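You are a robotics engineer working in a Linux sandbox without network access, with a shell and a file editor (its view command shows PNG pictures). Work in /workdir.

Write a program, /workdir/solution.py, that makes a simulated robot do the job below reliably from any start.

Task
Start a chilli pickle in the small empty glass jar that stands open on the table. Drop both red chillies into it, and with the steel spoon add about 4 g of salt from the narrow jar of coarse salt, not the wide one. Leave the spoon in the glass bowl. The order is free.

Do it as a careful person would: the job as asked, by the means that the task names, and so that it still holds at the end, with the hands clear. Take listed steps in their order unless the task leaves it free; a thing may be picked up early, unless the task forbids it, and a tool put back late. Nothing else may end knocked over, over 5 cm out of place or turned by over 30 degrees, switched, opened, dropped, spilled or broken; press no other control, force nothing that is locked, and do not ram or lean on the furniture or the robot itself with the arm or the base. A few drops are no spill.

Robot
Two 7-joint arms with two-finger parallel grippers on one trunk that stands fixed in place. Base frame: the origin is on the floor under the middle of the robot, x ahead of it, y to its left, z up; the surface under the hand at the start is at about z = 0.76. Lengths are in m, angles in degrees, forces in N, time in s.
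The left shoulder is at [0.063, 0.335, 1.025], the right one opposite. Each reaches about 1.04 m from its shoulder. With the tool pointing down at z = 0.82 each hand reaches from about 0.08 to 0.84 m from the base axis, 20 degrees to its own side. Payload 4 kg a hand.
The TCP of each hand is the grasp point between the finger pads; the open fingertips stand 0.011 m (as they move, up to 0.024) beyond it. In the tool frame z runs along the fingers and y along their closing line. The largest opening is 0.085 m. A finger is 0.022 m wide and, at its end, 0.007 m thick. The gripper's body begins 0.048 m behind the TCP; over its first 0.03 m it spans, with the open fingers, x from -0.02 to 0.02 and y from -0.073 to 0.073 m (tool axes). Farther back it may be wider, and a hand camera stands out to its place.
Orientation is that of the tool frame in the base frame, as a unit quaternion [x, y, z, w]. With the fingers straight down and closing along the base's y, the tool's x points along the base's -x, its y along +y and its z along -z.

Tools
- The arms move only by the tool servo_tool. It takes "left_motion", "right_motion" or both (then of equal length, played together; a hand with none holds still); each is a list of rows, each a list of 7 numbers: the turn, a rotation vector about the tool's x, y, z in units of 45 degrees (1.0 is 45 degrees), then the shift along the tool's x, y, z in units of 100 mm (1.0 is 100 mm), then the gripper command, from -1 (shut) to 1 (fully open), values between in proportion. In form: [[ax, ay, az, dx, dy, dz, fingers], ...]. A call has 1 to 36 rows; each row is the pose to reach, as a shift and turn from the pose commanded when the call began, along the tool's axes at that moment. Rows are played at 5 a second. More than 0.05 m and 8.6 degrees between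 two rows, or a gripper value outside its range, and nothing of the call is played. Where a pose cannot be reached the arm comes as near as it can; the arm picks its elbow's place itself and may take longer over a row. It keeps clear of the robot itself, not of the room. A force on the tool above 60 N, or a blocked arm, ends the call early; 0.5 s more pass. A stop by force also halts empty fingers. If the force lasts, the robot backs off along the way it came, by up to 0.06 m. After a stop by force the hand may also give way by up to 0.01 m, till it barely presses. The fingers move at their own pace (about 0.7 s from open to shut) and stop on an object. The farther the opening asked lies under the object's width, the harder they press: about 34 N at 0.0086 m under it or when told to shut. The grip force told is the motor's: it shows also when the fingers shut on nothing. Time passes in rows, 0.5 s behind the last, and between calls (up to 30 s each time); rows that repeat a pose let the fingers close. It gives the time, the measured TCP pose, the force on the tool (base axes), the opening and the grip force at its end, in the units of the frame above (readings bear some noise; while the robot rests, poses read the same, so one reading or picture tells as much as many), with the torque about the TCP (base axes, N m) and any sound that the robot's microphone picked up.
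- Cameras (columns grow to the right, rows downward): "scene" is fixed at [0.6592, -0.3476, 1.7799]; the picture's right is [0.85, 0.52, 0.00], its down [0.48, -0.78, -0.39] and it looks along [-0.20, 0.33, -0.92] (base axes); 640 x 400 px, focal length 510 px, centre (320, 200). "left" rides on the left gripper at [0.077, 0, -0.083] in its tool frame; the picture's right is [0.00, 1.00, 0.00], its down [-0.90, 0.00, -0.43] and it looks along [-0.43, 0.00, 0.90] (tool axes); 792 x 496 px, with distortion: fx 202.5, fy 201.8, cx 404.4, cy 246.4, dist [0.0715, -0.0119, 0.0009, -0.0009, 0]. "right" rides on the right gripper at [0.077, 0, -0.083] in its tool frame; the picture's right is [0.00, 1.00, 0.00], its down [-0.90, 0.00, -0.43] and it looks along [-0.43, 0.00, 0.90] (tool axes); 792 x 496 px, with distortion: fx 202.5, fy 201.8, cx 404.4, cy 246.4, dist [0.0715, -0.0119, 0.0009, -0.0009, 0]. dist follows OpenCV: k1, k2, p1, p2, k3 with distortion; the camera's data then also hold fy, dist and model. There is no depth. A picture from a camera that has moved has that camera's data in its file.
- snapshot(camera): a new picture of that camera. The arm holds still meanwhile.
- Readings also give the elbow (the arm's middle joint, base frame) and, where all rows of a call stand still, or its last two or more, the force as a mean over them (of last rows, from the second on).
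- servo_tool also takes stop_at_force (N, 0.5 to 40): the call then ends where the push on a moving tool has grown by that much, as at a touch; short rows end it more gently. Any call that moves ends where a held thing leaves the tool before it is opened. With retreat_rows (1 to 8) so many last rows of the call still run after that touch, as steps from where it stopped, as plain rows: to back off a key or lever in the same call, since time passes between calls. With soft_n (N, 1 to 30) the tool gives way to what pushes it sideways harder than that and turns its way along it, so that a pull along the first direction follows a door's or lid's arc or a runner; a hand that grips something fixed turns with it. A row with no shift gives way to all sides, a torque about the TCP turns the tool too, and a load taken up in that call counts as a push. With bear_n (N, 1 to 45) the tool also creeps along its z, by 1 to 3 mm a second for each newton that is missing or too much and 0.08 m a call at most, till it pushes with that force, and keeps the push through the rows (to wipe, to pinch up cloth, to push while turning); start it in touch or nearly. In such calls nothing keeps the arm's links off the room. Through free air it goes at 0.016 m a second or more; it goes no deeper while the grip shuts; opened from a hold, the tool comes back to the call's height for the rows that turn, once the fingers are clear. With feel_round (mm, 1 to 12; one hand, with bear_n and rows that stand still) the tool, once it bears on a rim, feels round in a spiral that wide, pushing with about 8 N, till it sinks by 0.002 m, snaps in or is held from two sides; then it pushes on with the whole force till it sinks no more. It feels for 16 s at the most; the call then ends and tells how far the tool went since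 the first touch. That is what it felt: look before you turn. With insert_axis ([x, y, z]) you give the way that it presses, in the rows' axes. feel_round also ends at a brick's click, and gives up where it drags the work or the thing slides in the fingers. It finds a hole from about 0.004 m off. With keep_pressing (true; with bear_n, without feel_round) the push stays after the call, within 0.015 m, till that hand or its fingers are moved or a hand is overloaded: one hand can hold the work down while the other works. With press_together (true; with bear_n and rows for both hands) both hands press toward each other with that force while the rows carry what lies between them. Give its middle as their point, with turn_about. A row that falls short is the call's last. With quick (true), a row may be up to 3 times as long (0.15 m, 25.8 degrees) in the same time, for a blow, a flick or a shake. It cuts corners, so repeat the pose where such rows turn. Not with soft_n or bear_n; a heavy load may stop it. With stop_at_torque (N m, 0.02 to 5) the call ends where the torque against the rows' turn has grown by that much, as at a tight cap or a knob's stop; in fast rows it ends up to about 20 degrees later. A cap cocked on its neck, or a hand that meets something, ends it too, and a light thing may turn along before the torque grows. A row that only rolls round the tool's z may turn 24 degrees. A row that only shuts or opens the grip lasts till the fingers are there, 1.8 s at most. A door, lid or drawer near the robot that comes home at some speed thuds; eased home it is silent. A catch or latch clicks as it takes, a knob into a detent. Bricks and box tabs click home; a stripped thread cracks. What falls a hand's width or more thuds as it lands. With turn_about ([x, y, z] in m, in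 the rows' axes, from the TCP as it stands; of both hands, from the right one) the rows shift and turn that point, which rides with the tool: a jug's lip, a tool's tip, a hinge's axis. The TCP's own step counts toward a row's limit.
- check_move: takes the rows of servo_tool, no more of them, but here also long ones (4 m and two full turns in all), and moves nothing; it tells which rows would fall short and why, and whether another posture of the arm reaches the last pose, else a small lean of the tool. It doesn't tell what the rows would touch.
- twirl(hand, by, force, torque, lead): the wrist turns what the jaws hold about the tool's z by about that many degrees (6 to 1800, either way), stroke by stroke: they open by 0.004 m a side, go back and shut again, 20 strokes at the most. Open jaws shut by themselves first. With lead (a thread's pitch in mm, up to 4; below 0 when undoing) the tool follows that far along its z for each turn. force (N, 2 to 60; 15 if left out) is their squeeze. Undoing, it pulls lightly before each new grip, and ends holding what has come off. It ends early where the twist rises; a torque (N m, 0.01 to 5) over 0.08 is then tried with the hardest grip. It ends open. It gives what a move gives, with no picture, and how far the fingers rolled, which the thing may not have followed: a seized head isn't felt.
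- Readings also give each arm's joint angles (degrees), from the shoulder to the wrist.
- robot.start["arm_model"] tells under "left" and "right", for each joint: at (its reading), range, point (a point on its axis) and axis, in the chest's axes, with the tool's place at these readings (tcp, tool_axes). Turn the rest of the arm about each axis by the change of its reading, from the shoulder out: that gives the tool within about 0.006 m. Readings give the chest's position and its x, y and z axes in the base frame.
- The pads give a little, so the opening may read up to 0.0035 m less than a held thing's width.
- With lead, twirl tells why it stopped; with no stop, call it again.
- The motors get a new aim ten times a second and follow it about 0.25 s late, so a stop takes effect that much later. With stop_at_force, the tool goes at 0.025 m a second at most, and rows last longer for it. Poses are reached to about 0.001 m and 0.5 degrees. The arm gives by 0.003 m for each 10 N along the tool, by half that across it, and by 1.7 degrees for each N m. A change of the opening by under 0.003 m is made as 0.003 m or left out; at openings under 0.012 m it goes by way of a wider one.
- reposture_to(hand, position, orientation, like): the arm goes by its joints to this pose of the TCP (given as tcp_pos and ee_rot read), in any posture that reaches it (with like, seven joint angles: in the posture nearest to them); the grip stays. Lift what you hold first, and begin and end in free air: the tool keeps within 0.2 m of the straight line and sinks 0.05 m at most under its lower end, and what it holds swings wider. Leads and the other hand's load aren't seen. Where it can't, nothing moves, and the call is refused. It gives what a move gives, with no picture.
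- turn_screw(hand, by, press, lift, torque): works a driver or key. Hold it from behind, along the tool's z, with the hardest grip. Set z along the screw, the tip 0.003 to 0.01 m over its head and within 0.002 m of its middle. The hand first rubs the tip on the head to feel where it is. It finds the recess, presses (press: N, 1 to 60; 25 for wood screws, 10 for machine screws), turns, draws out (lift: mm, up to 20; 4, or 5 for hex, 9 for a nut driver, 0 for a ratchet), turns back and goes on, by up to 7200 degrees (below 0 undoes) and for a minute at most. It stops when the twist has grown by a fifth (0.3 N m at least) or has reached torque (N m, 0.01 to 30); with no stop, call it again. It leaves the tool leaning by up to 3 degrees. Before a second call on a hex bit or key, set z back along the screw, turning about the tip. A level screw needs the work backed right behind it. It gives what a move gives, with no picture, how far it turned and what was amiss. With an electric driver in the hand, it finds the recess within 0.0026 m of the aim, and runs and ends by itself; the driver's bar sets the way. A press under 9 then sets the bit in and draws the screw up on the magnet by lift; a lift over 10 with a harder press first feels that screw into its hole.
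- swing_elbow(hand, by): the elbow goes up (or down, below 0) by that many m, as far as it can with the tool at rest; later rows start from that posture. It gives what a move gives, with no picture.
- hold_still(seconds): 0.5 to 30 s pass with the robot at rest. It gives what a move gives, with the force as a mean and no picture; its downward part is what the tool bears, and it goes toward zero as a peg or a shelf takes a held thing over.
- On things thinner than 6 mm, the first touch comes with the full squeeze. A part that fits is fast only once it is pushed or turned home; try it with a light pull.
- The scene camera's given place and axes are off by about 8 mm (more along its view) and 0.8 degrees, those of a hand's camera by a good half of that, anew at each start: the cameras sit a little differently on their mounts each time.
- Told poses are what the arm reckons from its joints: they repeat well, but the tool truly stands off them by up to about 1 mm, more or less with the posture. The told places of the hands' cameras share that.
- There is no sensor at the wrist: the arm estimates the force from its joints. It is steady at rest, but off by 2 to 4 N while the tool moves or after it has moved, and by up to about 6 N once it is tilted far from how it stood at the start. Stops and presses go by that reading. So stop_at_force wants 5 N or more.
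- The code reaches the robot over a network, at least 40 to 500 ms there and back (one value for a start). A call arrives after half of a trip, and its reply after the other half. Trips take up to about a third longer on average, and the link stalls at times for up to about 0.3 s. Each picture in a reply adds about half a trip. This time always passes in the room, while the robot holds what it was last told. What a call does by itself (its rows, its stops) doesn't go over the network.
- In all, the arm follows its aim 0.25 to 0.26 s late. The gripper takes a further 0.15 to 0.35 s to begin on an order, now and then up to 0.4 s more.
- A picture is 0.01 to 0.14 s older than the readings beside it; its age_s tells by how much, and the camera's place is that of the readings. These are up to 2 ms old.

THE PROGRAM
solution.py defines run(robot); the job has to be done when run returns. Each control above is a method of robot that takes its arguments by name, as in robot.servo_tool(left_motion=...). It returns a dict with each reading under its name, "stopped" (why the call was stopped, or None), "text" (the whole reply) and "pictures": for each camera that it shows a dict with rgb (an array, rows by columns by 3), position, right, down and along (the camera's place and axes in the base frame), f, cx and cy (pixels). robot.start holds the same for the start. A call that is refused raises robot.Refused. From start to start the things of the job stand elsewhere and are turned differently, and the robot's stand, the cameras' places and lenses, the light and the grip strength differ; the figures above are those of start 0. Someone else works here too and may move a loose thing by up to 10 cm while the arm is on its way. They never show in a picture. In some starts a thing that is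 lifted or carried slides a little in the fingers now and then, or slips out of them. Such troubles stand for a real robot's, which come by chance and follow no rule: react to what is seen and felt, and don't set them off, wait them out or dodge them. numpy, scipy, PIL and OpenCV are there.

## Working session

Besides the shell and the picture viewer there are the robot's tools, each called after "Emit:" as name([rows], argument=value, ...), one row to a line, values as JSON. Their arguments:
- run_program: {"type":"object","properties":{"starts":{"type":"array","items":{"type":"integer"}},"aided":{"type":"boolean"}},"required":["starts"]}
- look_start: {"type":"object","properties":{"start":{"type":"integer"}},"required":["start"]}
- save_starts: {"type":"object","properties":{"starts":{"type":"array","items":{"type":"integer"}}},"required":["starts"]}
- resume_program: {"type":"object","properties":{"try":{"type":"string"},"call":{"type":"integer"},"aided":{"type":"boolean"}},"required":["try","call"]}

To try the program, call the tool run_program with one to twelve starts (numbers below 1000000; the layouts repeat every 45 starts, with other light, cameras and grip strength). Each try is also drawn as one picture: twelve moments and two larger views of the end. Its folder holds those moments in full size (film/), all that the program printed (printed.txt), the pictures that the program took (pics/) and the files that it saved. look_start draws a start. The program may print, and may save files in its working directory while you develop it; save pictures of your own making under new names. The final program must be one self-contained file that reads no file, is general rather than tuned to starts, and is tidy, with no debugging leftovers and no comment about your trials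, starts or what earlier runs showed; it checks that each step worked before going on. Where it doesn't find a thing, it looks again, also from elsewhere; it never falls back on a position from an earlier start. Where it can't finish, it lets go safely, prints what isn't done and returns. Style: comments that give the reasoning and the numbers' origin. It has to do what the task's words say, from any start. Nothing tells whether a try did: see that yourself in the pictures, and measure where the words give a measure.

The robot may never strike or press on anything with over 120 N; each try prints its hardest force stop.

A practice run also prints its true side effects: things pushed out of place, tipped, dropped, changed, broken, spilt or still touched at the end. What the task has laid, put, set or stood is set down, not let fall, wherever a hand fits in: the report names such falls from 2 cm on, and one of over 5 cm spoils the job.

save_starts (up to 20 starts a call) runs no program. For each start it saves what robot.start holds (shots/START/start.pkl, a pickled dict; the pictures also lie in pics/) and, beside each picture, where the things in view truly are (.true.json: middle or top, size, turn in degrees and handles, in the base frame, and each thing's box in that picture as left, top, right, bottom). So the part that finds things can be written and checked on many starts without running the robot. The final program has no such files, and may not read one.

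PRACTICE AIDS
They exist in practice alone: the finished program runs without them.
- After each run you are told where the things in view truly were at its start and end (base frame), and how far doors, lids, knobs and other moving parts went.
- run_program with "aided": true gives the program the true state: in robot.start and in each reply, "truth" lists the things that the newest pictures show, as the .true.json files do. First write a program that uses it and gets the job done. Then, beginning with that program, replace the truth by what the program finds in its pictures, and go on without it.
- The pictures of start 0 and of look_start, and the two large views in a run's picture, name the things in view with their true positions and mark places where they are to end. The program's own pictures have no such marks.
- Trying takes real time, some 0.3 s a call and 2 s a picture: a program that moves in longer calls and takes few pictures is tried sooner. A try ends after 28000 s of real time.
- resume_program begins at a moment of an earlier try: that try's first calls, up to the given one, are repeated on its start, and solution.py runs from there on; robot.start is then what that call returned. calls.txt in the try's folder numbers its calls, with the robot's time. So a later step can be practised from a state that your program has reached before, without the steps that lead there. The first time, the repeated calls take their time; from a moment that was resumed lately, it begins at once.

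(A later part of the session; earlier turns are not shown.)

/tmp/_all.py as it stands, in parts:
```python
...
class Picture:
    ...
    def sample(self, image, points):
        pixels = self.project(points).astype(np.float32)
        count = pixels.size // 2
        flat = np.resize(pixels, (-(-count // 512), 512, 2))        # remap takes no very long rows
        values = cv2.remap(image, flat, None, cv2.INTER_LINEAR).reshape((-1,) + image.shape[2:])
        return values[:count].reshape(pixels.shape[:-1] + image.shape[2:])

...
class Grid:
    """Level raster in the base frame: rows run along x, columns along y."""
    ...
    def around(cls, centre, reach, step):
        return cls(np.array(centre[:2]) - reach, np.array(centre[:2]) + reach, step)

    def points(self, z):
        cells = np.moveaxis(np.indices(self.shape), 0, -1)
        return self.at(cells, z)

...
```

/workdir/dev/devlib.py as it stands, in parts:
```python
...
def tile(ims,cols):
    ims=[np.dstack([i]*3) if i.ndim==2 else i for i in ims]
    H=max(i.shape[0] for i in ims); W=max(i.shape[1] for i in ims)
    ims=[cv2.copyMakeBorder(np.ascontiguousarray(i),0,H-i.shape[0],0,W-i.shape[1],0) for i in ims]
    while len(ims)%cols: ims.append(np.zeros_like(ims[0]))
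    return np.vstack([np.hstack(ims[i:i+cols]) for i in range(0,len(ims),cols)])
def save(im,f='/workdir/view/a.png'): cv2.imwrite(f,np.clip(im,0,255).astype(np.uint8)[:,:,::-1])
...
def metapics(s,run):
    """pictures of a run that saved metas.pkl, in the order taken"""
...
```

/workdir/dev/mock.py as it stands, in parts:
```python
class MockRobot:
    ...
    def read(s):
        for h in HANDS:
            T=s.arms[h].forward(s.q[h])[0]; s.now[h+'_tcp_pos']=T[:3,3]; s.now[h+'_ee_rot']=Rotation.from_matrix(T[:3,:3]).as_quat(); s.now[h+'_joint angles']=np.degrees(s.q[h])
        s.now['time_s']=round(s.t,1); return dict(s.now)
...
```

View /workdir/runs/019_start12/film.png

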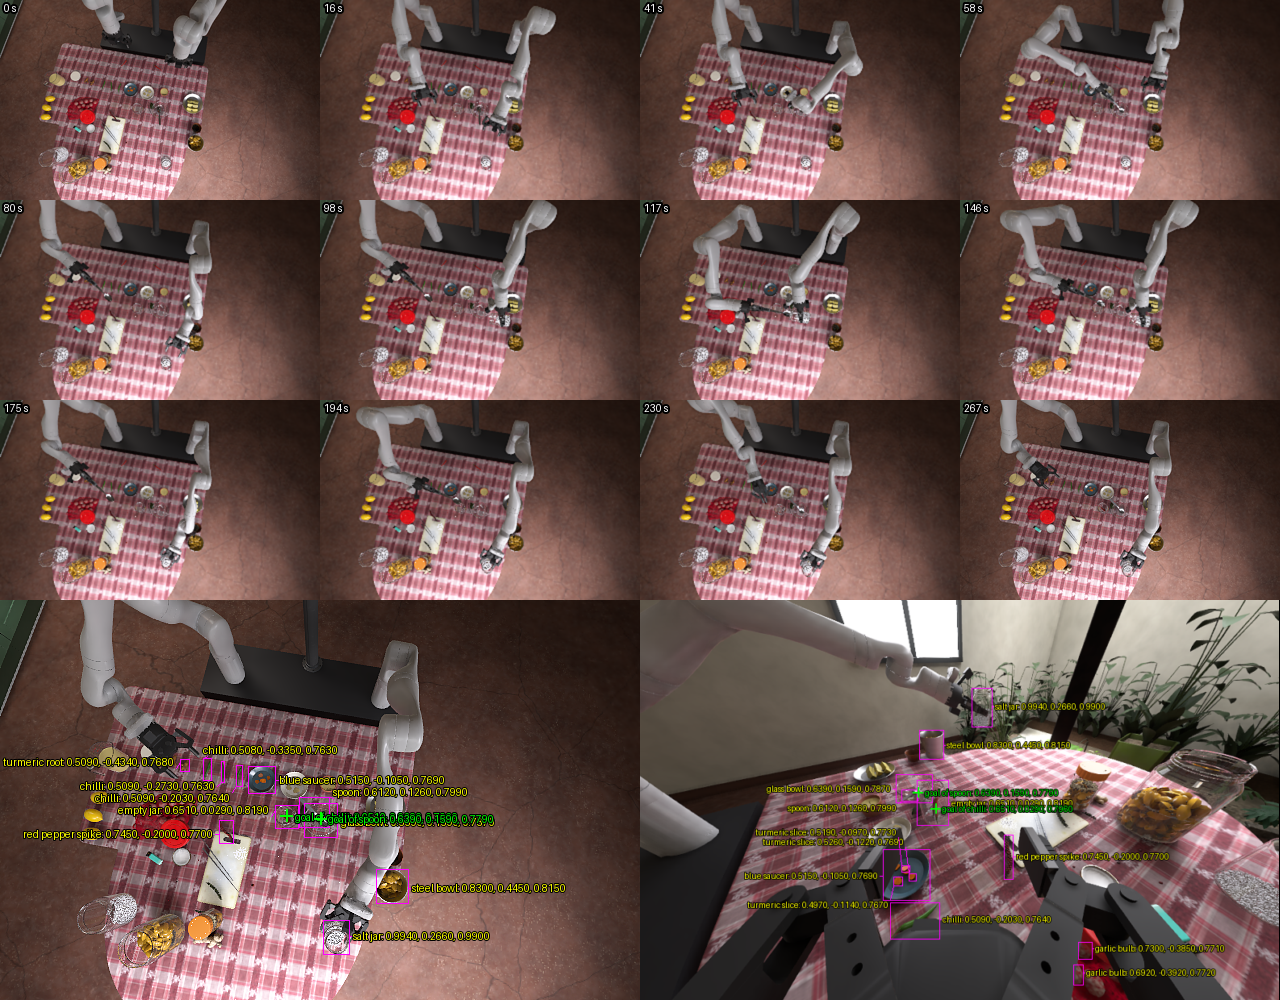

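```bash
cd /workdir && grep "'left'" runs/019_start12/moves.txt | awk '$1>76 && $1<200' | cut -c1-330
```

```text
80.0 servo_tool ['reach', 'go_best', 'come_to'] ('left', 11, [0.9184, 0.2915, 0.9101], [2, 59, 13, 77, 42, -36, -39], 0.0849, [2.1, -0.6, 3.1]) None ["left joints allow a turn about the tool's z of: [330.0, -360.0]"]
82.5 servo_tool ['come_to', 'take_salt_jar', 'add_salt'] ('left', 4, [0.9539, 0.2822, 0.8557], [2, 68, 12, 66, 40, -34, -39], 0.0849, [-0.3, 0.0, 3.9]) None ["left joints allow a turn about the tool's z of: [330.0, -360.0]"]
85.3 servo_tool ['take_salt_jar', 'add_salt', 'insist'] ('left', 6, [1.0044, 0.2658, 0.8122], [2, 79, 9, 48, 46, -26, -46], 0.0849, [2.1, -0.9, 3.3]) None ["left joints allow a turn about the tool's z of: [330.0, -360.0]"]
87.1 servo_tool ['fingers', 'grasp', 'take_salt_jar'] ('left', 1, [1.0039, 0.2658, 0.812], [2, 79, 9, 48, 46, -26, -46], 0.0747, [1.3, -2.3, 2.5]) None ["left joints allow a turn about the tool's z of: [330.0, -360.0]"]
89.6 servo_tool ['take_salt_jar', 'add_salt', 'insist'] ('left', 8, [0.9866, 0.2671, 0.8344], [0, 73, 4, 51, 71, -19, -67], 0.0747, [-0.2, -1.5, 2.5]) stopped in row 8 (left hand): the arm was blocked; the commanded pose is now the measured one ["left joints allow a turn about the tool's z of: [330.0, -360.0]", 'stops so far: 1'
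91.3 hold_still ['feel', 'take_salt_jar', 'add_salt'] ('left', 0, [0.9854, 0.2677, 0.8244], [0, 73, 4, 51, 69, -19, -65], 0.0747, [0.6, -0.3, 0.2]) ('right', 0, [0.5699, -0.2796, 1.0496], [-33, 32, -4, 112, -82, 75, 53], 0.0016, [-3.1, -0.3, 0.1]) None ['stops so far: 1']
97.8 servo_tool ['go_to_station', 'add_salt', 'insist'] ('left', 24, [0.6978, 0.3019, 0.9997], [-2, 29, -20, 92, 52, 38, 28], 0.0747, [0.4, -3.2, -1.9]) None ["left joints allow a turn about the tool's z of: [160.0, -290.0]", 'stops so far: 1']
99.0 hold_still ['go_to_station', 'add_salt', 'insist'] ('left', 0, [0.6981, 0.3025, 1.0007], [-2, 29, -20, 92, 52, 38, 28], 0.0747, [0.4, -2.3, -2.0]) ('right', 0, [0.5699, -0.2797, 1.0495], [-33, 32, -4, 112, -82, 75, 53], 0.0016, [-1.8, 0.8, -0.3]) None ['stops so far: 1']
100.1 hold_still ['go_to_station', 'add_salt', 'insist'] ('left', 0, [0.6981, 0.3025, 1.0006], [-2, 29, -20, 92, 52, 38, 28], 0.0747, [0.4, -2.3, -2.0]) ('right', 0, [0.5699, -0.2797, 1.0496], [-33, 32, -4, 112, -82, 75, 53], 0.0016, [-1.9, 0.9, -0.2]) None ['stops so far: 1']
101.7 hold_still ['feel', 'go_to_station', 'add_salt'] ('left', 0, [0.6981, 0.3025, 1.0006], [-2, 29, -20, 92, 52, 38, 28], 0.0747, [0.4, -2.3, -2.0]) ('right', 0, [0.5699, -0.2797, 1.0496], [-33, 32, -4, 112, -82, 75, 53], 0.0016, [-1.9, 0.9, -0.2]) None ['stops so far: 1']
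107.2 servo_tool ['move_jar', 'bring_spoon', 'add_salt'] ('left', 6, [0.6992, 0.1982, 1.0009], [10, 32, -21, 86, 55, 45, 18], 0.0747, [1.0, 0.9, -0.5]) None ["left joints allow a turn about the tool's z of: [160.0, -280.0]", 'stops so far: 1']
110.9 servo_tool ['move_jar', 'bring_spoon', 'add_salt'] ('left', 2, [0.6987, 0.1735, 1.0079], [12, 33, -21, 84, 54, 48, 17], 0.0743, [1.1, -0.9, -2.3]) None ["left joints allow a turn about the tool's z of: [160.0, -270.0]", 'stops so far: 1']
140.7 servo_tool ['move_jar', 'part_hands', 'add_salt'] ('left', 8, [0.6986, 0.3033, 1.0088], [-4, 28, -22, 92, 51, 37, 29], 0.0743, [-1.2, -1.2, -0.5]) None ["left joints allow a turn about the tool's z of: [160.0, -290.0]", 'stops so far: 1']
164.8 servo_tool ['move_jar', 'put_salt_jar_back', 'return_salt_jar'] ('left', 15, [0.6982, 0.2912, 0.9983], [32, 32, 36, 123, 10, -39, -24], 0.0743, [-0.4, -1.7, 0.3]) None ["left joints allow a turn about the tool's z of: [350.0, -350.0]", 'stops so far: 1']
167.8 servo_tool ['reach', 'go_best', 'put_salt_jar_back'] ('left', 9, [1.0027, 0.2683, 0.9436], [-2, 66, -3, 48, 93, -15, -84], 0.0743, [0.8, -0.9, -1.2]) None ["left joints allow a turn about the tool's z of: [310.0, -90.0]", 'stops so far: 1']
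169.0 hold_still ['reach', 'go_best', 'put_salt_jar_back'] ('left', 0, [1.0037, 0.269, 0.964], [-2, 64, -2, 48, 94, -15, -85], 0.0743, [-0.3, -0.3, -0.7]) ('right', 0, [0.5694, -0.2795, 1.0492], [-24, 32, 8, 113, -84, 81, 54], 0.0016, [-3.1, -0.3, 0.6]) None ['stops so far: 1']
170.1 hold_still ['reach', 'go_best', 'put_salt_jar_back'] ('left', 0, [1.0036, 0.2685, 0.9611], [-2, 65, -2, 48, 94, -15, -84], 0.0743, [0.2, -0.7, -0.4]) ('right', 0, [0.5694, -0.2795, 1.0492], [-24, 32, 8, 113, -84, 81, 54], 0.0016, [-2.9, -0.3, 0.6]) None ['stops so far: 1']
172.3 servo_tool ['put_salt_jar_back', 'return_salt_jar', 'insist'] ('left', 3, [1.001, 0.2686, 0.8916], [-4, 70, -8, 49, 81, -13, -67], 0.0743, [0.3, -2.2, -0.9]) None ["left joints allow a turn about the tool's z of: [330.0, -110.0]", 'stops so far: 1']
173.4 hold_still ['put_salt_jar_back', 'return_salt_jar', 'insist'] ('left', 0, [1.0019, 0.2687, 0.9004], [-4, 70, -8, 49, 82, -13, -67], 0.0743, [-0.6, -0.9, -0.9]) ('right', 0, [0.5694, -0.2795, 1.0492], [-24, 32, 8, 113, -84, 81, 54], 0.0016, [-3.0, -0.2, 0.6]) None ['stops so far: 1']
174.9 servo_tool ['put_salt_jar_back', 'return_salt_jar', 'insist'] ('left', 3, [0.9979, 0.2688, 0.8156], [-4, 77, -7, 48, 65, -15, -50], 0.0741, [1.5, -0.3, -1.2]) None ["left joints allow a turn about the tool's z of: [330.0, -360.0]", 'stops so far: 1']
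176.0 hold_still ['put_salt_jar_back', 'return_salt_jar', 'insist'] ('left', 0, [0.9976, 0.269, 0.8159], [-4, 77, -7, 48, 65, -15, -51], 0.0741, [1.3, -0.4, -0.4]) ('right', 0, [0.5694, -0.2795, 1.0492], [-24, 32, 8, 113, -84, 81, 54], 0.0016, [-3.0, -0.2, 0.6]) None ['stops so far: 1']
177.7 hold_still ['feel', 'put_salt_jar_back', 'return_salt_jar'] ('left', 0, [0.9979, 0.2688, 0.817], [-4, 77, -7, 48, 65, -15, -51], 0.0741, [1.3, -0.4, -0.4]) ('right', 0, [0.5694, -0.2795, 1.0492], [-24, 32, 8, 113, -84, 81, 54], 0.0016, [-2.9, -0.2, 0.6]) None ['stops so far: 1']
181.8 servo_tool ['put_salt_jar_back', 'return_salt_jar', 'insist'] ('left', 4, [0.989, 0.2647, 0.8268], [-2, 74, -3, 48, 93, -14, -83], 0.0741, [0.2, 0.8, 0.6]) stopped in row 4 (left hand): the arm was blocked; the commanded pose is now the measured one ["left joints allow a turn about the tool's z of: [310.0, -90.0]", 'stops 
183.4 hold_still ['feel', 'put_salt_jar_back', 'return_salt_jar'] ('left', 0, [0.9882, 0.2645, 0.8195], [-2, 74, -4, 47, 93, -14, -82], 0.0741, [0.9, -0.3, -1.3]) ('right', 0, [0.5694, -0.2795, 1.0492], [-24, 32, 8, 113, -84, 81, 54], 0.0016, [-2.4, -0.1, 1.0]) None ['stops so far: 2']
187.3 servo_tool ['put_salt_jar_back', 'return_salt_jar', 'insist'] ('left', 4, [0.9954, 0.2663, 0.8617], [-6, 72, -12, 50, 72, -12, -54], 0.0741, [0.1, -0.5, -1.0]) stopped in row 4 (left hand): the arm was blocked; the commanded pose is now the measured one ["left joints allow a turn about the tool's z of: [330.0, -360.0]", 's
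188.9 hold_still ['feel', 'put_salt_jar_back', 'return_salt_jar'] ('left', 0, [0.9967, 0.266, 0.8732], [-6, 72, -12, 50, 71, -12, -54], 0.0741, [-0.9, -1.0, -0.7]) ('right', 0, [0.5694, -0.2795, 1.0492], [-24, 32, 8, 113, -84, 81, 54], 0.0016, [-1.8, -0.5, 0.5]) None ['stops so far: 3']
192.5 servo_tool ['rise', 'show_spoon', 'lay_spoon_down'] ('left', 4, [0.9893, 0.2655, 0.9004], [-2, 67, -1, 50, 98, -16, -91], 0.0741, [0.9, 0.1, -2.5]) stopped in row 4 (left hand): the arm was blocked; the commanded pose is now the measured one ["left joints allow a turn about the tool's z of: [320.0, -80.0]", 'stops so far: 
194.2 hold_still ['feel', 'rise', 'show_spoon'] ('left', 0, [0.9916, 0.265, 0.9192], [-2, 66, -1, 50, 98, -16, -91], 0.0741, [0.7, -1.2, -0.9]) ('right', 0, [0.5956, -0.1293, 1.0182], [-14, 47, -2, 101, -88, 84, 58], 0.0016, [-2.2, -0.2, -0.1]) None ['stops so far: 4']
196.3 servo_tool ['rise', 'show_spoon', 'lay_spoon_down'] ('left', 3, [0.9889, 0.2667, 0.967], [1, 62, 9, 49, 105, -22, -107], 0.0741, [0.1, -0.4, -1.6]) None ["left joints allow a turn about the tool's z of: [320.0, -70.0]", 'stops so far: 4']
197.5 hold_still ['rise', 'show_spoon', 'lay_spoon_down'] ('left', 0, [0.9896, 0.2661, 0.9813], [2, 61, 9, 49, 105, -22, -107], 0.0741, [1.4, -0.6, -1.8]) ('right', 0, [0.5956, -0.1293, 1.0182], [-14, 47, -2, 101, -88, 84, 58], 0.0016, [-2.3, -0.2, 0.6]) None ['stops so far: 4']
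199.2 hold_still ['feel', 'rise', 'show_spoon'] ('left', 0, [0.9899, 0.2661, 0.9824], [2, 61, 9, 48, 105, -22, -107], 0.0741, [-0.2, 0.3, -1.1]) ('right', 0, [0.5955, -0.1293, 1.0183], [-14, 47, -2, 101, -88, 84, 58], 0.0016, [-2.4, -0.2, 0.6]) None ['stops so far: 4']
```

```bash
cd /workdir && grep -v "pic \|cand" runs/019_start21/log.txt | cut -c1-170 | head -220
```

```text
salt jar [0.8463 0.3284 0.8835] 0.44
glass bowl [0.688  0.2082 0.8114] 0.48
empty jar [ 0.684  -0.1831  0.878 ] 0.57
   spoon [6.8053 6.6191 0.0577 0.0003] 0.41
STEP look over the table 16.8
   check glass bowl [0.6875 0.2081 0.8114] [-0.0005 -0.0002  0.    ] 0.61 dip 82 [[0.688, 0.208, 0.787]]
   spoon [ 6.3672  5.832   0.0598 -0.0009] 0.36
   grasp left spoon 0.0132 35.8 [0.9, 0.3, 1.2] 36.4
   check glass bowl [0.6889 0.2087 0.8114] [0.0014 0.0006 0.    ] 0.59 dip 39 [[0.688, 0.208, 0.787]]
   spoon [214.7105   6.7976   0.0594   0.0004] 0.31
   grasp right spoon 0.0017 28.6 [0.6, -6.3, -0.6] 62.2
   elbow right [0.024 0.142 0.032] [-16.  47.  -9. 102. -88.  77.  59.] (np.float64(0.001074505511246293), np.float64(0.2734936745628798)) 71.1
   held spoon 0.19 [ 0.0014  0.0001 -0.0184 -0.3923 -0.3691] 0.49 [0.0003 0.0051 0.1496]
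   elbow left [0.061 0.2   0.091] [ 29.  46.  16. 102. -61. -34.  24.] (np.float64(0.0004325621403309979), np.float64(0.11811762107380204)) 85.6
   check salt jar [0.846  0.3284 0.8835] [-0.0004 -0.0001  0.    ] 0.77 dip 47 [[0.847, 0.328, 0.821]]
   check salt jar [0.846  0.3284 0.8835] [0. 0. 0.] 0.73 dip 41 [[0.847, 0.328, 0.821]]
   grasp left salt jar 0.0756 35.2 [1.8, 1.2, -0.6] 92.2
   held jar [ 0.067  -0.0008 -0.0274 27.3606] 0.52 [0.52, 0.29, 0.49, 0.52, 0.52, 0.36, 0.21]
   camera in jar frame [-0.0448 -0.0008  0.0345]
   stations [0.4 0.4 0.4 0.6 0.6 0.7] [0.68 0.03 1.03] -22
   held jar [ 0.0671 -0.0006 -0.027  26.9263] 0.53 [0.53, 0.53, 0.48, 0.53, 0.48, 0.24, 0.21]
   camera in jar frame [-0.0454 -0.0006  0.0342]
   held spoon 0.057 [ 0.0019  0.0001 -0.0166 -0.0175 -0.3563] 0.45 [0.0018 0.0051 0.1514]
   held spoon 0.074 [ 0.0022  0.0001 -0.0176 -0.4341 -0.0547] 0.37 [0.0009 0.0043 0.1504]
   LOAD False 0.01 109.1
   held spoon 0.074 [ 0.0029  0.     -0.0174 -0.8382 -0.1535] 0.35 [0.0005 0.0045 0.1506]
   LOAD True 2.74 115.1
   scooped 0.0723 heap 0.0668
   check empty jar [ 0.6845 -0.1832  0.878 ] [ 0.0005 -0.0001  0.    ] 0.71 dip 34 [[0.684, -0.184, 0.819]]
   check empty jar [ 0.6847 -0.1837  0.878 ] [ 0.0003 -0.0005  0.    ] 0.71 dip 38 [[0.684, -0.184, 0.819]]
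   top view [ 0.6848 -0.1839  0.878 ] 0.59 [[0.684, -0.184, 0.819]]
   SALT load 2.74 counted 1.6347545759342872 total 1.63 132.9
   held jar [ 0.0671 -0.0011 -0.0272 27.0518] 0.52 [0.52, 0.52, 0.46, 0.48, 0.52, 0.22, 0.19]
   camera in jar frame [-0.0452 -0.0011  0.0341]
   held spoon 0.058 [ 0.003  -0.     -0.0167 -0.5652 -0.1852] 0.46 [0.0013 0.0045 0.1513]
   held spoon 0.074 [ 0.0031  0.0001 -0.018  -0.7998 -0.1934] 0.35 [0.0007 0.0047 0.15  ]
   LOAD False 0.0 140.9
   held spoon 0.073 [ 0.003   0.0001 -0.0175 -0.8906 -0.1586] 0.39 [0.0004 0.0045 0.1505]
   LOAD True 1.77 146.7
   scooped 0.0711 heap 0.0675
   held spoon 0.074 [ 0.0037  0.     -0.0176 -1.3114 -0.1561] 0.35 [-0.0001  0.0045  0.1503]
   LOAD True 2.78 152.3
   scooped 0.07 heap 0.0662
   held spoon 0.074 [ 0.0036 -0.     -0.0179 -1.2608 -0.0086] 0.39 [-0.0001  0.004   0.15  ]
   LOAD False 1.26 157.5
   shed 44.90994221495057
   held spoon 0.074 [ 0.0036  0.0001 -0.018  -1.2371 -0.0425] 0.37 [-0.      0.0043  0.15  ]
   LOAD True 2.48 162.9
   scooped 0.0692 heap 0.0655
   check empty jar [ 0.6845 -0.1828  0.878 ] [-0.0003  0.0011  0.    ] 0.7 dip 34 [[0.684, -0.184, 0.819]]
   check empty jar [ 0.6843 -0.1835  0.878 ] [-0.0002 -0.0007  0.    ] 0.71 dip 38 [[0.684, -0.184, 0.819]]
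   top view [ 0.6848 -0.1841  0.878 ] 0.63 [[0.684, -0.184, 0.819]]
   SALT load 2.48 counted 2.0755875681860547 total 2.70 181.4
   held jar [ 0.067  -0.0004 -0.0269 27.1339] 0.52 [0.52, 0.52, 0.52, 0.37, 0.28, 0.24, 0.52]
   camera in jar frame [-0.0454 -0.0004  0.0345]
   held spoon 0.059 [ 0.0041 -0.     -0.0164 -1.1933 -0.4881] 0.46 [0.0006 0.0054 0.1515]
   held spoon 0.075 [ 0.0034  0.0002 -0.0181 -1.3163  0.324 ] 0.38 [-0.0004  0.0033  0.1499]
   LOAD False 0.01 190.0
   held spoon 0.076 [ 0.0045 -0.0001 -0.0183 -1.8556 -0.1226] 0.37 [-0.0009  0.0043  0.1496]
   LOAD True 1.06 195.6
   scooped 0.068 heap 0.0659
   elbow right [0.074 0.175 0.017] [-33.  62. -16. 110. -98.  91.  82.] (np.float64(0.0004086044930906922), np.float64(0.27341383146636733)) 202.1
   check empty jar [ 0.6846 -0.1828  0.878 ] [-0.0002  0.0013  0.    ] 0.73 dip 33 [[0.684, -0.184, 0.819]]
   check empty jar [ 0.685  -0.1834  0.878 ] [ 0.0003 -0.0007  0.    ] 0.67 dip 37 [[0.684, -0.184, 0.819]]
   top view [ 0.6849 -0.1837  0.878 ] 0.6 [[0.684, -0.184, 0.819]]
   SALT load 1.06 counted 2.1436819563158243 total 2.98 213.8
   held jar [ 0.0675 -0.0006 -0.0271 26.3927] 0.51 [0.51, 0.51, 0.41, 0.51, 0.51, 0.24, 0.38]
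   camera in jar frame [-0.0459 -0.0006  0.0333]
   held spoon 0.059 [ 0.0042  0.0001 -0.0165 -1.2973 -0.2759] 0.44 [0.0004 0.0049 0.1514]
   held spoon 0.075 [ 0.0032 -0.0001 -0.0173 -1.3224  0.0309] 0.35 [-0.0006  0.0038  0.1506]
   LOAD False 0.08 222.1
   held spoon 0.074 [ 0.0029 -0.0002 -0.0176 -1.1077  0.0797] 0.35 [-0.0003  0.0036  0.1503]
   LOAD True 0.63 227.7
   scooped 0.0679 heap 0.0667
   held spoon 0.074 [ 0.0024  0.0001 -0.0174 -1.0782  0.079 ] 0.36 [-0.0007  0.0038  0.1506]
   LOAD True 1.25 233.1
   scooped 0.068 heap 0.0662
   check empty jar [ 0.6845 -0.1832  0.878 ] [-0.0004  0.0005  0.    ] 0.72 dip 34 [[0.684, -0.184, 0.819]]
   check empty jar [ 0.6849 -0.1833  0.878 ] [ 0.0005 -0.0001  0.    ] 0.69 dip 38 [[0.684, -0.184, 0.819]]
   top view [ 0.685  -0.1836  0.878 ] 0.56 [[0.684, -0.184, 0.819]]
   SALT load 1.25 counted 1.8630071073141263 total 3.37 252.0
   held jar [ 0.0667 -0.0007 -0.0271 27.2906] 0.51 [0.51, 0.51, 0.44, 0.51, 0.44, 0.51, 0.24]
   camera in jar frame [-0.045  -0.0007  0.0348]
   held spoon 0.058 [ 0.003   0.0002 -0.0168 -1.0437 -0.116 ] 0.44 [-0.0001  0.0045  0.1512]
   held spoon 0.076 [ 0.0027 -0.0001 -0.0178 -1.3246  0.0451] 0.38 [-0.0012  0.0038  0.1501]
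   LOAD False 0.02 260.6
   held spoon 0.075 [ 0.0027 -0.0001 -0.0177 -1.3724 -0.0805] 0.37 [-0.0013  0.0041  0.1502]
   LOAD True 0.94 266.2
   scooped 0.0674 heap 0.0655
   held spoon 0.076 [ 0.0028  0.0001 -0.0179 -1.5969  0.2217] 0.37 [-0.0019  0.0034  0.1501]
   LOAD False 0.02 271.8
   shed 50.171457032055436
   held spoon 0.075 [ 0.002   0.0001 -0.0172 -1.1305  0.0065] 0.38 [-0.0013  0.004   0.1507]
   LOAD True 1.44 277.2
   scooped 0.0668 heap 0.0639
   held spoon 0.076 [ 0.0012  0.     -0.0175 -0.7205 -0.0101] 0.38 [-0.0009  0.0041  0.1505]
   LOAD False 0.01 282.9
   shed 50.171457032055436
   held spoon 0.075 [ 0.0021  0.     -0.0177 -1.0872 -0.2236] 0.35 [-0.0011  0.0047  0.1502]
   LOAD True 0.79 288.5
   scooped 0.0652 heap 0.0636
   elbow right [0.082 0.186 0.022] [-35.  62. -19. 108. -96.  88.  81.] (np.float64(0.0009453822868646565), np.float64(0.15819499565410342)) 295.1
   check empty jar [ 0.6847 -0.1832  0.878 ] [-0.0004  0.0005  0.    ] 0.72 dip 34 [[0.684, -0.184, 0.819]]
   check empty jar [ 0.685  -0.1833  0.878 ] [ 0.0003 -0.0002  0.    ] 0.7 dip 37 [[0.684, -0.184, 0.819]]
   top view [ 0.6848 -0.1839  0.878 ] 0.62 [[0.684, -0.184, 0.819]]
   SALT load 0.79 counted 2.1919055327048804 total 3.50 308.1
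   held jar [ 0.0672 -0.0008 -0.027  27.1641] 0.5 [0.5, 0.5, 0.5, 0.5, 0.45, 0.19, 0.25]
   camera in jar frame [-0.0453 -0.0008  0.0342]
   held spoon 0.058 [ 0.0027 -0.     -0.0163 -0.931  -0.4233] 0.46 [-0.0001  0.0052  0.1516]
   held spoon 0.075 [ 0.0022 -0.0001 -0.0174 -1.3762  0.0022] 0.37 [-0.0018  0.0039  0.1505]
   LOAD False 0.01 317.8
   held spoon 0.076 [ 0.0019 -0.0002 -0.0177 -1.1219 -0.0622] 0.37 [-0.0014  0.004   0.1503]
   LOAD True 0.54 323.4
   scooped 0.0646 heap 0.0635
   check empty jar [ 0.6844 -0.1831  0.878 ] [-0.0003  0.0008  0.    ] 0.71 dip 33 [[0.684, -0.184, 0.819]]
   check empty jar [ 0.6848 -0.1835  0.878 ] [ 0.0004 -0.0004  0.    ] 0.7 dip 37 [[0.684, -0.184, 0.819]]
   top view [ 0.6846 -0.1839  0.878 ] 0.61 [[0.684, -0.184, 0.819]]
   SALT load 0.54 counted 2.2938658862538412 total 3.50 341.5
   held jar [ 0.0671 -0.0007 -0.027  26.9624] 0.51 [0.51, 0.51, 0.42, 0.47, 0.51, 0.22, 0.28]
   camera in jar frame [-0.0454 -0.0007  0.0342]
   held spoon 0.058 [ 0.0018  0.0001 -0.0163 -0.7769 -0.4439] 0.46 [-0.0005  0.0054  0.1516]
   held spoon 0.075 [ 0.0017  0.     -0.0176 -1.1977 -0.0475] 0.37 [-0.0018  0.0041  0.1504]
   LOAD False 0.0 350.1
   held spoon 0.074 [ 0.0019 -0.0002 -0.017  -1.37   -0.2328] 0.37 [-0.0021  0.0045  0.1509]
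   LOAD True 0.55 355.7
   scooped 0.0645 heap 0.0634
   check empty jar [ 0.6846 -0.183   0.878 ] [-0.      0.0009  0.    ] 0.7 dip 33 [[0.684, -0.184, 0.819]]
   check empty jar [ 0.6851 -0.1833  0.878 ] [ 0.0005 -0.0003  0.    ] 0.7 dip 37 [[0.684, -0.184, 0.819]]
   top view [ 0.6849 -0.184   0.878 ] 0.57 [[0.684, -0.184, 0.819]]
   SALT load 0.55 counted 2.519219418043955 total 3.50 373.9
   held jar [ 0.0667 -0.001  -0.0271 27.063 ] 0.52 [0.52, 0.52, 0.41, 0.52, 0.52, 0.2, 0.25]
   camera in jar frame [-0.0451 -0.001   0.0346]
   held spoon 0.059 [ 0.0026  0.0001 -0.0163 -1.0599 -0.3558] 0.45 [-0.0005  0.0051  0.1516]
   held spoon 0.075 [ 0.002  -0.     -0.0179 -1.4377 -0.1492] 0.37 [-0.0022  0.0044  0.1501]
   LOAD False 0.01 381.9
   held spoon 0.075 [ 0.0027  0.     -0.0178 -1.6161 -0.2456] 0.36 [-0.0021  0.0047  0.1501]
   LOAD True 0.52 387.6
   scooped 0.0644 heap 0.0634
   check empty jar [ 0.6846 -0.1827  0.878 ] [-0.0003  0.0013  0.    ] 0.7 dip 34 [[0.684, -0.184, 0.819]]
   check empty jar [ 0.6848 -0.1835  0.878 ] [ 0.0002 -0.0008  0.    ] 0.68 dip 38 [[0.684, -0.184, 0.819]]
   top view [ 0.6848 -0.184   0.878 ] 0.59 [[0.684, -0.184, 0.819]]
   SALT load 0.52 counted 2.7005323305832896 total 3.49 405.6
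   held jar [ 0.0672 -0.0002 -0.0271 27.2544] 0.5 [0.5, 0.47, 0.5, 0.41, 0.23, 0.29, 0.46]
   camera in jar frame [-0.0452 -0.0002  0.0343]
   held spoon 0.059 [ 0.0024  0.     -0.0164 -1.319  -0.3861] 0.46 [-0.0015  0.0052  0.1515]
   held spoon 0.076 [ 0.0019  0.     -0.0178 -1.5444  0.0206] 0.38 [-0.0026  0.0039  0.1501]
   LOAD False 0.0 413.8
   held spoon 0.075 [ 0.0023 -0.0001 -0.0177 -1.7862 -0.4154] 0.35 [-0.0029  0.0051  0.1502]
   LOAD True 2.17 419.4
   scooped 0.0644 heap 0.0601
   held spoon 0.075 [ 0.0027  0.     -0.0173 -1.7399  0.0349] 0.38 [-0.0024  0.0039  0.1506]
   LOAD False 0.33 425.1
   shed 50.59142326750271
   check empty jar [ 0.6846 -0.183   0.878 ] [-0.0002  0.0011  0.    ] 0.7 dip 34 [[0.684, -0.184, 0.819]]
   check empty jar [ 0.6845 -0.1836  0.878 ] [-0.0001 -0.0006  0.    ] 0.69 dip 37 [[0.684, -0.184, 0.819]]
   top view [ 0.6849 -0.1841  0.878 ] 0.57 [[0.684, -0.184, 0.819]]
   SALT load 0.33 counted 2.71238506991127 total 3.37 444.2
   held jar [ 0.0673 -0.0008 -0.0272 27.2685] 0.53 [0.53, 0.53, 0.46, 0.53, 0.21, 0.24, 0.3]
   camera in jar frame [-0.0452 -0.0008  0.0342]
   held spoon 0.058 [ 0.0022  0.0001 -0.0161 -1.3089 -0.3222] 0.44 [-0.0016  0.005   0.1518]
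   held spoon 0.074 [ 0.0017  0.     -0.0175 -1.5023 -0.1124] 0.36 [-0.0027  0.0043  0.1505]
   LOAD False 0.0 453.3
   held spoon 0.075 [ 0.0018 -0.     -0.0174 -1.5579 -0.1088] 0.37 [-0.0028  0.0043  0.1505]
   LOAD True 0.05 459.5
   scooped 0.0613 heap 0.0622
   held spoon 0.075 [ 0.0019  0.     -0.0175 -1.7522 -0.2749] 0.38 [-0.0032  0.0048  0.1504]
   LOAD True 0.34 464.9
   scooped 0.0634 heap 0.0628
   elbow right [0.077 0.178 0.018] [-34.  62. -18. 109. -97.  90.  81.] (np.float64(0.0014074827585502745), np.float64(0.3482652022173087)) 471.3
   check empty jar [ 0.6845 -0.1832  0.878 ] [-0.0004  0.0009  0.    ] 0.7 dip 34 [[0.684, -0.184, 0.819]]
   check empty jar [ 0.685 -0.184  0.878] [ 0.0005 -0.0008  0.    ] 0.66 dip 37 [[0.684, -0.184, 0.819]]
   top view [ 0.6848 -0.1842  0.878 ] 0.61 [[0.684, -0.184, 0.819]]
   SALT load 0.34 counted 2.891001325359496 total 3.26 483.0
   held jar [ 0.0671 -0.0006 -0.027  27.1145] 0.52 [0.52, 0.52, 0.45, 0.52, 0.51, 0.25, 0.21]
   camera in jar frame [-0.0453 -0.0006  0.0343]
   held spoon 0.058 [ 0.0027  0.     -0.016  -1.503  -0.4394] 0.45 [-0.0017  0.0053  0.1519]
   held spoon 0.076 [ 0.0021  0.0001 -0.0177 -1.8094 -0.1218] 0.37 [-0.0032  0.0045  0.1503]
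   LOAD False 0.01 491.0
   held spoon 0.074 [ 0.0024 -0.0001 -0.0178 -1.7723 -0.1939] 0.39 [-0.0028  0.0045  0.1501]
   LOAD True 0.58 496.6
   scooped 0.0642 heap 0.0631
   check empty jar [ 0.6846 -0.183   0.878 ] [-0.0002  0.0013  0.    ] 0.71 dip 34 [[0.684, -0.184, 0.819]]
   check empty jar [ 0.6847 -0.184   0.878 ] [ 0.0001 -0.001   0.    ] 0.65 dip 37 [[0.684, -0.184, 0.819]]
   top view [ 0.6848 -0.184   0.878 ] 0.55 [[0.684, -0.184, 0.819]]
   SALT load 0.58 counted 3.1354630747138756 total 3.28 513.8
   held jar [ 0.0669 -0.0006 -0.027  27.1792] 0.52 [0.52, 0.52, 0.47, 0.52, 0.51, 0.21, 0.25]
   camera in jar frame [-0.0451 -0.0006  0.0346]
   held spoon 0.059 [ 0.0028  0.0002 -0.0161 -1.6005 -0.3526] 0.44 [-0.0019  0.0052  0.1518]
   held spoon 0.076 [ 0.002   0.0002 -0.0176 -1.9204 -0.13  ] 0.37 [-0.0036  0.0046  0.1503]
   LOAD False 0.01 522.1
   held spoon 0.075 [ 0.0021  0.     -0.0173 -1.9133 -0.3821] 0.38 [-0.0035  0.0051  0.1506]
   LOAD True 0.32 527.7
   scooped 0.0645 heap 0.0639
   held spoon 0.075 [ 0.0031  0.     -0.0175 -2.2833 -0.2309] 0.38 [-0.0036  0.0047  0.1503]
   LOAD True 0.48 533.4
   scooped 0.065 heap 0.0643
   elbow right [0.076 0.177 0.017] [-33.  62. -16. 110. -98.  91.  82.] (np.float64(0.0014328589776000532), np.float64(0.20104211783410958)) 540.0
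   check empty jar [ 0.6847 -0.1831  0.878 ] [-0.      0.0009  0.    ] 0.7 dip 34 [[0.684, -0.184, 0.819]]
   check empty jar [ 0.6846 -0.1836  0.878 ] [-0.0002 -0.0005  0.    ] 0.69 dip 38 [[0.684, -0.184, 0.819]]
   top view [ 0.6848 -0.184   0.878 ] 0.59 [[0.684, -0.184, 0.819]]
   SALT load 0.48 counted 3.003186426710019 total 3.24 551.7
   held jar [ 0.0669 -0.0006 -0.0269 27.215 ] 0.51 [0.51, 0.51, 0.51, 0.43, 0.51, 0.26, 0.45]
   camera in jar frame [-0.0453 -0.0006  0.0346]
   held spoon 0.058 [ 0.0026  0.0003 -0.0157 -1.9492 -0.3052] 0.45 [-0.0031  0.0052  0.1521]
   held spoon 0.076 [ 0.0021  0.0001 -0.0177 -2.1666 -0.0199] 0.38 [-0.0043  0.0041  0.1502]
   LOAD False 0.01 560.0
   held spoon 0.074 [ 0.0028  0.     -0.0176 -2.3878 -0.2518] 0.39 [-0.0042  0.0048  0.1503]
   LOAD True 0.81 565.7
   scooped 0.0658 heap 0.0642
   check empty jar [ 0.6846 -0.1826  0.878 ] [-0.0003  0.0014  0.    ] 0.72 dip 33 [[0.684, -0.184, 0.819]]
   check empty jar [ 0.6848 -0.1835  0.878 ] [ 0.0003 -0.0009  0.    ] 0.65 dip 38 [[0.684, -0.184, 0.819]]
   top view [ 0.6847 -0.1838  0.878 ] 0.63 [[0.684, -0.184, 0.819]]
   SALT load 0.81 counted 3.304661405694923 total 3.39 583.4
   held jar [ 0.067  -0.0008 -0.027  27.2536] 0.53 [0.53, 0.53, 0.46, 0.53, 0.25, 0.21, 0.3]
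   camera in jar frame [-0.0452 -0.0008  0.0345]
   held spoon 0.059 [ 0.0033  0.0001 -0.0163 -2.3555 -0.2041] 0.45 [-0.0036  0.0047  0.1515]
   held spoon 0.076 [ 0.0029  0.0001 -0.0174 -2.4637 -0.1106] 0.37 [-0.0044  0.0044  0.1505]
   LOAD False 0.0 591.7
   held spoon 0.074 [ 0.003  -0.     -0.0171 -2.6439 -0.2584] 0.37 [-0.0048  0.0047  0.1507]
   LOAD True 0.34 597.2
```

```bash
cd /workdir && cat /tmp/w.py; sed -i 's/01\[1-8\]/01[1-9]/' /tmp/w.py; python3 /tmp/w.py | cut -c1-420
```

```text
exec(open('/workdir/dev/devlib.py').read())
for d in sorted(glob.glob('/workdir/runs/01[1-8]_start*')):
    if not os.path.exists(d+'/metas.pkl'): continue
    M=pickle.load(open(d+'/metas.pkl','rb')); last=None; out=[]
    for m in M:
        t=[t for t in m['truth'] or [] if t['name']=='empty jar']
        if t:
            c=(*t[0]['centre'],t[0]['yaw'])
            if c!=last: out.append('%.0f:%s%s'%(m['time'],c,m['tag']))
            last=c
    print(os.path.basename(d),' '.join(out))
012_start3 0:(0.633, -0.161, 0.819, -79.0)
012_start5 0:(0.87, -0.073, 0.819, 153.0) 171:(0.89, -0.069, 0.82, 149.0)count 175:(0.883, -0.067, 0.82, 147.0) 175:(0.878, -0.069, 0.82, 145.0) 179:(0.864, -0.073, 0.819, 148.0)empty 185:(0.88, -0.089, 0.82, 142.0)scoop 0.081 202:(0.888, -0.079, 0.82, 137.0)spill 204:(0.89, -0.069, 0.82, 134.0)spill 206:(0.883, -0.082, 0.82, 136.0)spill
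012_start7 0:(0.849, -0.075, 0.819, -19.0) 164:(0.851, -0.071, 0.819, -12.0)count
012_start8 0:(0.635, -0.004, 0.819, 68.0)
013_start0 0:(0.629, -0.146, 0.819, -7.0)
013_start10 0:(0.638, -0.052, 0.819, 21.0)
013_start18 0:(0.996, 0.13, 0.819, -10.0)
013_start2 0:(0.686, -0.063, 0.819, 106.0)
014_start0 0:(0.629, -0.146, 0.819, -7.0)
014_start10 0:(0.638, -0.052, 0.819, 21.0)
014_start18 0:(0.996, 0.13, 0.819, -10.0)
014_start2 0:(0.686, -0.063, 0.819, 106.0) 94:(0.683, -0.076, 0.819, 104.0)dropped
015_start11 0:(0.69, -0.06, 0.819, -105.0)
015_start12 0:(0.661, -0.008, 0.819, 75.0) 129:(0.661, 0.005, 0.819, 77.0)count 130:(0.661, 0.008, 0.819, 78.0)count 144:(0.662, 0.039, 0.819, 81.0) 148:(0.662, 0.039, 0.819, 82.0) 152:(0.661, 0.04, 0.819, 82.0) 158:(0.661, 0.044, 0.819, 84.0) 174:(0.66, 0.038, 0.819, 85.0)pod 185:(0.657, 0.042, 0.819, 89.0) 186:(0.657, 0.04, 0.819, 89.0) 188:(0.657, 0.039, 0.819, 90.0) 190:(0.657, 0.04, 0.819, 90.0) 193:(0.656, 0.04
015_start5 0:(0.87, -0.073, 0.819, 153.0) 228:(0.852, -0.1, 0.82, 152.0)count 241:(0.823, -0.105, 0.82, 150.0) 244:(0.82, -0.106, 0.82, 147.0) 254:(0.808, -0.107, 0.819, 135.0) 257:(0.801, -0.102, 0.819, 134.0) 261:(0.804, -0.101, 0.82, 129.0) 269:(0.802, -0.107, 0.82, 123.0) 277:(0.84, -0.109, 0.82, 132.0)pod 290:(0.824, -0.111, 0.82, 132.0) 293:(0.821, -0.109, 0.82, 133.0) 295:(0.821, -0.102, 0.819, 141.0) 297:(0.8
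015_start8 0:(0.635, -0.004, 0.819, 68.0)
016_start11 0:(0.69, -0.06, 0.819, -105.0)
016_start12 0:(0.661, -0.008, 0.819, 75.0)
016_start5 0:(0.87, -0.073, 0.819, 153.0)
016_start8 0:(0.635, -0.004, 0.819, 68.0)
017_start11 0:(0.69, -0.06, 0.819, -105.0)
017_start12 0:(0.661, -0.008, 0.819, 75.0)
017_start5 0:(0.87, -0.073, 0.819, 153.0)
017_start8 0:(0.635, -0.004, 0.819, 68.0)
018_start13 0:(0.878, 0.015, 0.819, -70.0) 124:(0.878, 0.017, 0.819, -70.0)count
018_start14 0:(0.657, -0.029, 0.819, 179.0) 129:(0.652, -0.003, 0.819, 180.0)count 130:(0.65, 0.005, 0.819, 180.0)count 130:(0.65, 0.006, 0.819, 180.0) 139:(0.645, 0.031, 0.819, -178.0) 140:(0.645, 0.032, 0.819, -177.0) 146:(0.643, 0.038, 0.819, -176.0) 151:(0.641, 0.045, 0.819, -175.0) 156:(0.641, 0.045, 0.819, -174.0) 158:(0.639, 0.044, 0.819, -174.0) 159:(0.638, 0.044, 0.819, -174.0) 161:(0.636, 0.043, 0.819, -174
018_start17 0:(0.81, 0.071, 0.819, 17.0) 158:(0.834, 0.084, 0.819, 17.0)count 158:(0.839, 0.087, 0.819, 17.0)count 170:(0.85, 0.093, 0.819, 17.0)
018_start19 0:(0.79, 0.034, 0.819, -134.0) 124:(0.787, 0.03, 0.819, -134.0)count 124:(0.788, 0.03, 0.819, -134.0) 131:(0.806, 0.042, 0.819, -133.0) 133:(0.813, 0.047, 0.819, -133.0) 138:(0.831, 0.059, 0.819, -133.0) 142:(0.847, 0.069, 0.819, -134.0) 142:(0.847, 0.07, 0.819, -133.0) 143:(0.851, 0.072, 0.819, -133.0) 145:(0.854, 0.074, 0.819, -133.0)
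019_start12 0:(0.661, -0.008, 0.819, 75.0) 156:(0.655, 0.002, 0.819, 76.0)count 170:(0.652, 0.009, 0.819, 76.0) 184:(0.649, 0.01, 0.819, 76.0) 203:(0.656, 0.011, 0.819, 74.0) 211:(0.659, 0.01, 0.819, 74.0) 218:(0.661, 0.009, 0.819, 73.0)pod 230:(0.666, 0.007, 0.819, 73.0) 233:(0.662, 0.01, 0.819, 73.0) 239:(0.66, 0.015, 0.819, 74.0)dropped 239:(0.659, 0.016, 0.819, 74.0) 254:(0.654, 0.022, 0.819, 74.0) 254:(0.654, 0.
019_start20 0:(0.832, 0.019, 0.819, 5.0) 193:(0.828, 0.02, 0.82, 7.0)dropped 197:(0.838, 0.019, 0.819, 11.0)pod 208:(0.857, 0.03, 0.819, 18.0) 208:(0.861, 0.032, 0.819, 17.0) 210:(0.849, 0.041, 0.82, 18.0) 213:(0.851, 0.037, 0.82, 16.0) 215:(0.844, 0.039, 0.819, 24.0) 218:(0.845, 0.04, 0.819, 24.0) 224:(0.871, 0.043, 0.819, 21.0)dropped 224:(0.87, 0.044, 0.82, 19.0) 225:(0.88, 0.049, 0.82, 17.0)dropped 225:(0.881, 0.
019_start21 0:(0.684, -0.184, 0.819, 80.0)
019_start22 0:(0.675, -0.071, 0.819, -88.0)
```

```bash
cd /workdir && cat dev/devlib.py; cat /tmp/w2.py; grep "count" runs/019_start2[012]/log.txt runs/019_start12/log.txt | grep pic
```

```text
import glob,json,os,sys,time,pickle
def loadsrc(upto='99'):
    src=''.join(open(f).read() for f in sorted(glob.glob('/workdir/src/*.py')) if os.path.basename(f)[:2]<=upto)
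    open('/tmp/_all.py','w').write(src)
    return compile(src,'/tmp/_all.py','exec')
exec(loadsrc()); np.set_printoptions(suppress=True,linewidth=200); DEBUG=print
def new_mounts(): return {n:np.zeros(6) for n in('left','right','scene')}
def loadpic(f,mounts,opening=0.085):
    d=json.load(open(f[:-4]+'.json')); d['rgb']=cv2.imread(f)[:,:,::-1].copy(); n=f[:-4].split('_')[-1]
    p=Picture(d,mounts[n],n,None,opening); p.tool=p.told@inverse(CAM); p.file=f; return p
def draw(im,p,pts,col=(0,255,0),sc=1,off=(0,0)):
    for u,v in (p.project(pts)-off+0.5)*sc-0.5:
        if abs(u)<1e4 and abs(v)<1e4: cv2.circle(im,(int(round(u)),int(round(v))),1,col,-1)
def zoom(p,box,sc): 
    x0,y0,x1,y1=box; return cv2.resize(p.rgb[y0:y1,x0:x1],None,fx=sc,fy=sc,interpolation=cv2.INTER_CUBIC)
def tile(ims,cols):
    ims=[np.dstack([i]*3) if i.ndim==2 else i for i in ims]
    H=max(i.shape[0] for i in ims); W=max(i.shape[1] for i in ims)
    ims=[cv2.copyMakeBorder(np.ascontiguousarray(i),0,H-i.shape[0],0,W-i.shape[1],0) for i in ims]
    while len(ims)%cols: ims.append(np.zeros_like(ims[0]))
    return np.vstack([np.hstack(ims[i:i+cols]) for i in range(0,len(ims),cols)])
def save(im,f='/workdir/view/a.png'): cv2.imwrite(f,np.clip(im,0,255).astype(np.uint8)[:,:,::-1])
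def truth(s):
    th={}
    for c in ['scene','left','right']:
        for t in json.load(open(f'/workdir/shots/{s}/pics/000_{c}.true.json'))['things']:
            th.setdefault((t['name'],tuple(t['centre'])),t)
    return list(th.values())
def tfind(s,name): return [t for t in truth(s) if t['name']==name]
def survey(s,run='009'):
    f=f'/workdir/dev/cache_{run}_{s}.pkl'; m=new_mounts()
    pics=[loadpic(x,m) for x in sorted(glob.glob(f'/workdir/runs/{run}_start{s}/pics/*.png')) if 'scene' not in x][:6]
    if os.path.exists(f):
        for k,v in pickle.load(open(f,'rb')).items(): m[k][:]=v
    else:
        t=time.time(); n=calibrate(pics,m); print('cal',s,n,round(time.time()-t,1)); pickle.dump(m,open(f,'wb'))
    return pics
CAM=pose((0.077,0,-0.083),Rotation.from_matrix(np.column_stack([[0,1,0],[-.9026,0,-.4305],[-.4305,0,.9026]])).as_matrix())
def runpics(s,run):
    P=survey(s,run); m={p.name:p.mount for p in P}; out={}
    for f in sorted(glob.glob(f'/workdir/runs/{run}_start{s}/pics/*.png')):
        if 'scene' in f: continue
        p=loadpic(f,m); p.tool=p.told@inverse(CAM); out[os.path.basename(f)[:3] if '000' not in os.path.basename(f) else p.name]=p
    return out
def metapics(s,run):
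    """pictures of a run that saved metas.pkl, in the order taken"""
    d=f'/workdir/runs/{run}_start{s}'; M=pickle.load(open(d+'/metas.pkl','rb'))
    files=[f for f in sorted(glob.glob(d+'/pics/*.png')) if 'scene' not in f]; out=[]
    for k,m in enumerate(M):
        cand=[f for f in files if f.endswith(m['name']+'.png')]
        f=min(cand,key=lambda f:np.linalg.norm(np.array(json.load(open(f[:-4]+'.json'))['position'])-m['told'][:3,3])>1e-6); files.remove(f)
        p=loadpic(f,{m['name']:(m['mount'] if k>5 else [x for x in M if x['name']==m['name']][-1]['mount']).copy()},m['opening']); p.tool=m['tools'][m['name']]; p.m=m; p.tag=m['tag']; p.k=k; p.s=s; out.append(p)
    return out
exec(open('/workdir/dev/devlib.py').read())
ims=[]
for s in (19,17,14,13):
    P=metapics(s,'018')
    for p in P:
        if p.tag=='count':
            c=np.array([t for t in p.m['truth'] if t['name']=='empty jar'][0]['centre'])
            g=Grid.around(c,0.05,0.00025); im=p.sample(p.rgb,g.points(0.766))
            im=np.ascontiguousarray(im[::-1,::-1]); cv2.putText(im,'%d pic%d'%(s,p.k),(5,20),0,0.6,(255,255,0),2); ims.append(im)
save(tile(ims,4))
runs/019_start20/log.txt:      pic 18 right 119.1 count ['view', 'count_salt', 'empty_spoon']
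runs/019_start21/log.txt:      pic 18 right 132.9 count ['view', 'count_salt', 'empty_spoon']
runs/019_start21/log.txt:      pic 28 right 181.4 count ['view', 'count_salt', 'empty_spoon']
runs/019_start21/log.txt:      pic 35 right 213.8 count ['view', 'count_salt', 'empty_spoon']
runs/019_start21/log.txt:      pic 43 right 252.0 count ['view', 'count_salt', 'empty_spoon']
runs/019_start21/log.txt:      pic 54 right 308.1 count ['view', 'count_salt', 'empty_spoon']
runs/019_start21/log.txt:      pic 61 right 341.5 count ['view', 'count_salt', 'empty_spoon']
runs/019_start21/log.txt:      pic 68 right 373.9 count ['view', 'count_salt', 'empty_spoon']
runs/019_start21/log.txt:      pic 75 right 405.6 count ['view', 'count_salt', 'empty_spoon']
runs/019_start21/log.txt:      pic 83 right 444.2 count ['view', 'count_salt', 'empty_spoon']
runs/019_start21/log.txt:      pic 91 right 483.0 count ['view', 'count_salt', 'empty_spoon']
runs/019_start21/log.txt:      pic 98 right 513.8 count ['view', 'count_salt', 'empty_spoon']
runs/019_start21/log.txt:      pic 106 right 551.7 count ['view', 'count_salt', 'empty_spoon']
runs/019_start21/log.txt:      pic 113 right 583.4 count ['view', 'count_salt', 'empty_spoon']
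runs/019_start21/log.txt:      pic 120 right 614.5 count ['view', 'count_salt', 'empty_spoon']
runs/019_start21/log.txt:      pic 127 right 645.7 count ['view', 'count_salt', 'empty_spoon']
runs/019_start22/log.txt:      pic 18 right 124.5 count ['view', 'count_salt', 'empty_spoon']
runs/019_start22/log.txt:      pic 25 right 153.5 count ['view', 'count_salt', 'empty_spoon']
runs/019_start12/log.txt:      pic 22 right 155.8 count ['view', 'count_salt', 'empty_spoon']
```

```bash
cd /workdir && cat > dev/counts.py <<'E'
exec(open('/workdir/dev/devlib.py').read())
ims=[]
for a in sys.argv[2:]:
    run,s,*ks=a.split(':'); P=metapics(int(s),run)
    for p in P:
        if p.tag=='count' and (not ks or str(p.k) in ks):
            c=np.array([t for t in p.m['truth'] if t['name']=='empty jar'][0]['centre'])
            g=Grid.around(c,0.05,0.00025); im=p.sample(p.rgb,g.points(0.766))
            im=np.ascontiguousarray(im[::-1,::-1]); cv2.putText(im,'%s pic%d'%(s,p.k),(5,20),0,0.6,(255,255,0),2); ims.append(im)
save(tile(ims,int(sys.argv[1])))
E
python3 dev/counts.py 4 019:21:18:28:35:43:54:75:106:127 019:20 019:22 019:12
```

```text
(no output)
```

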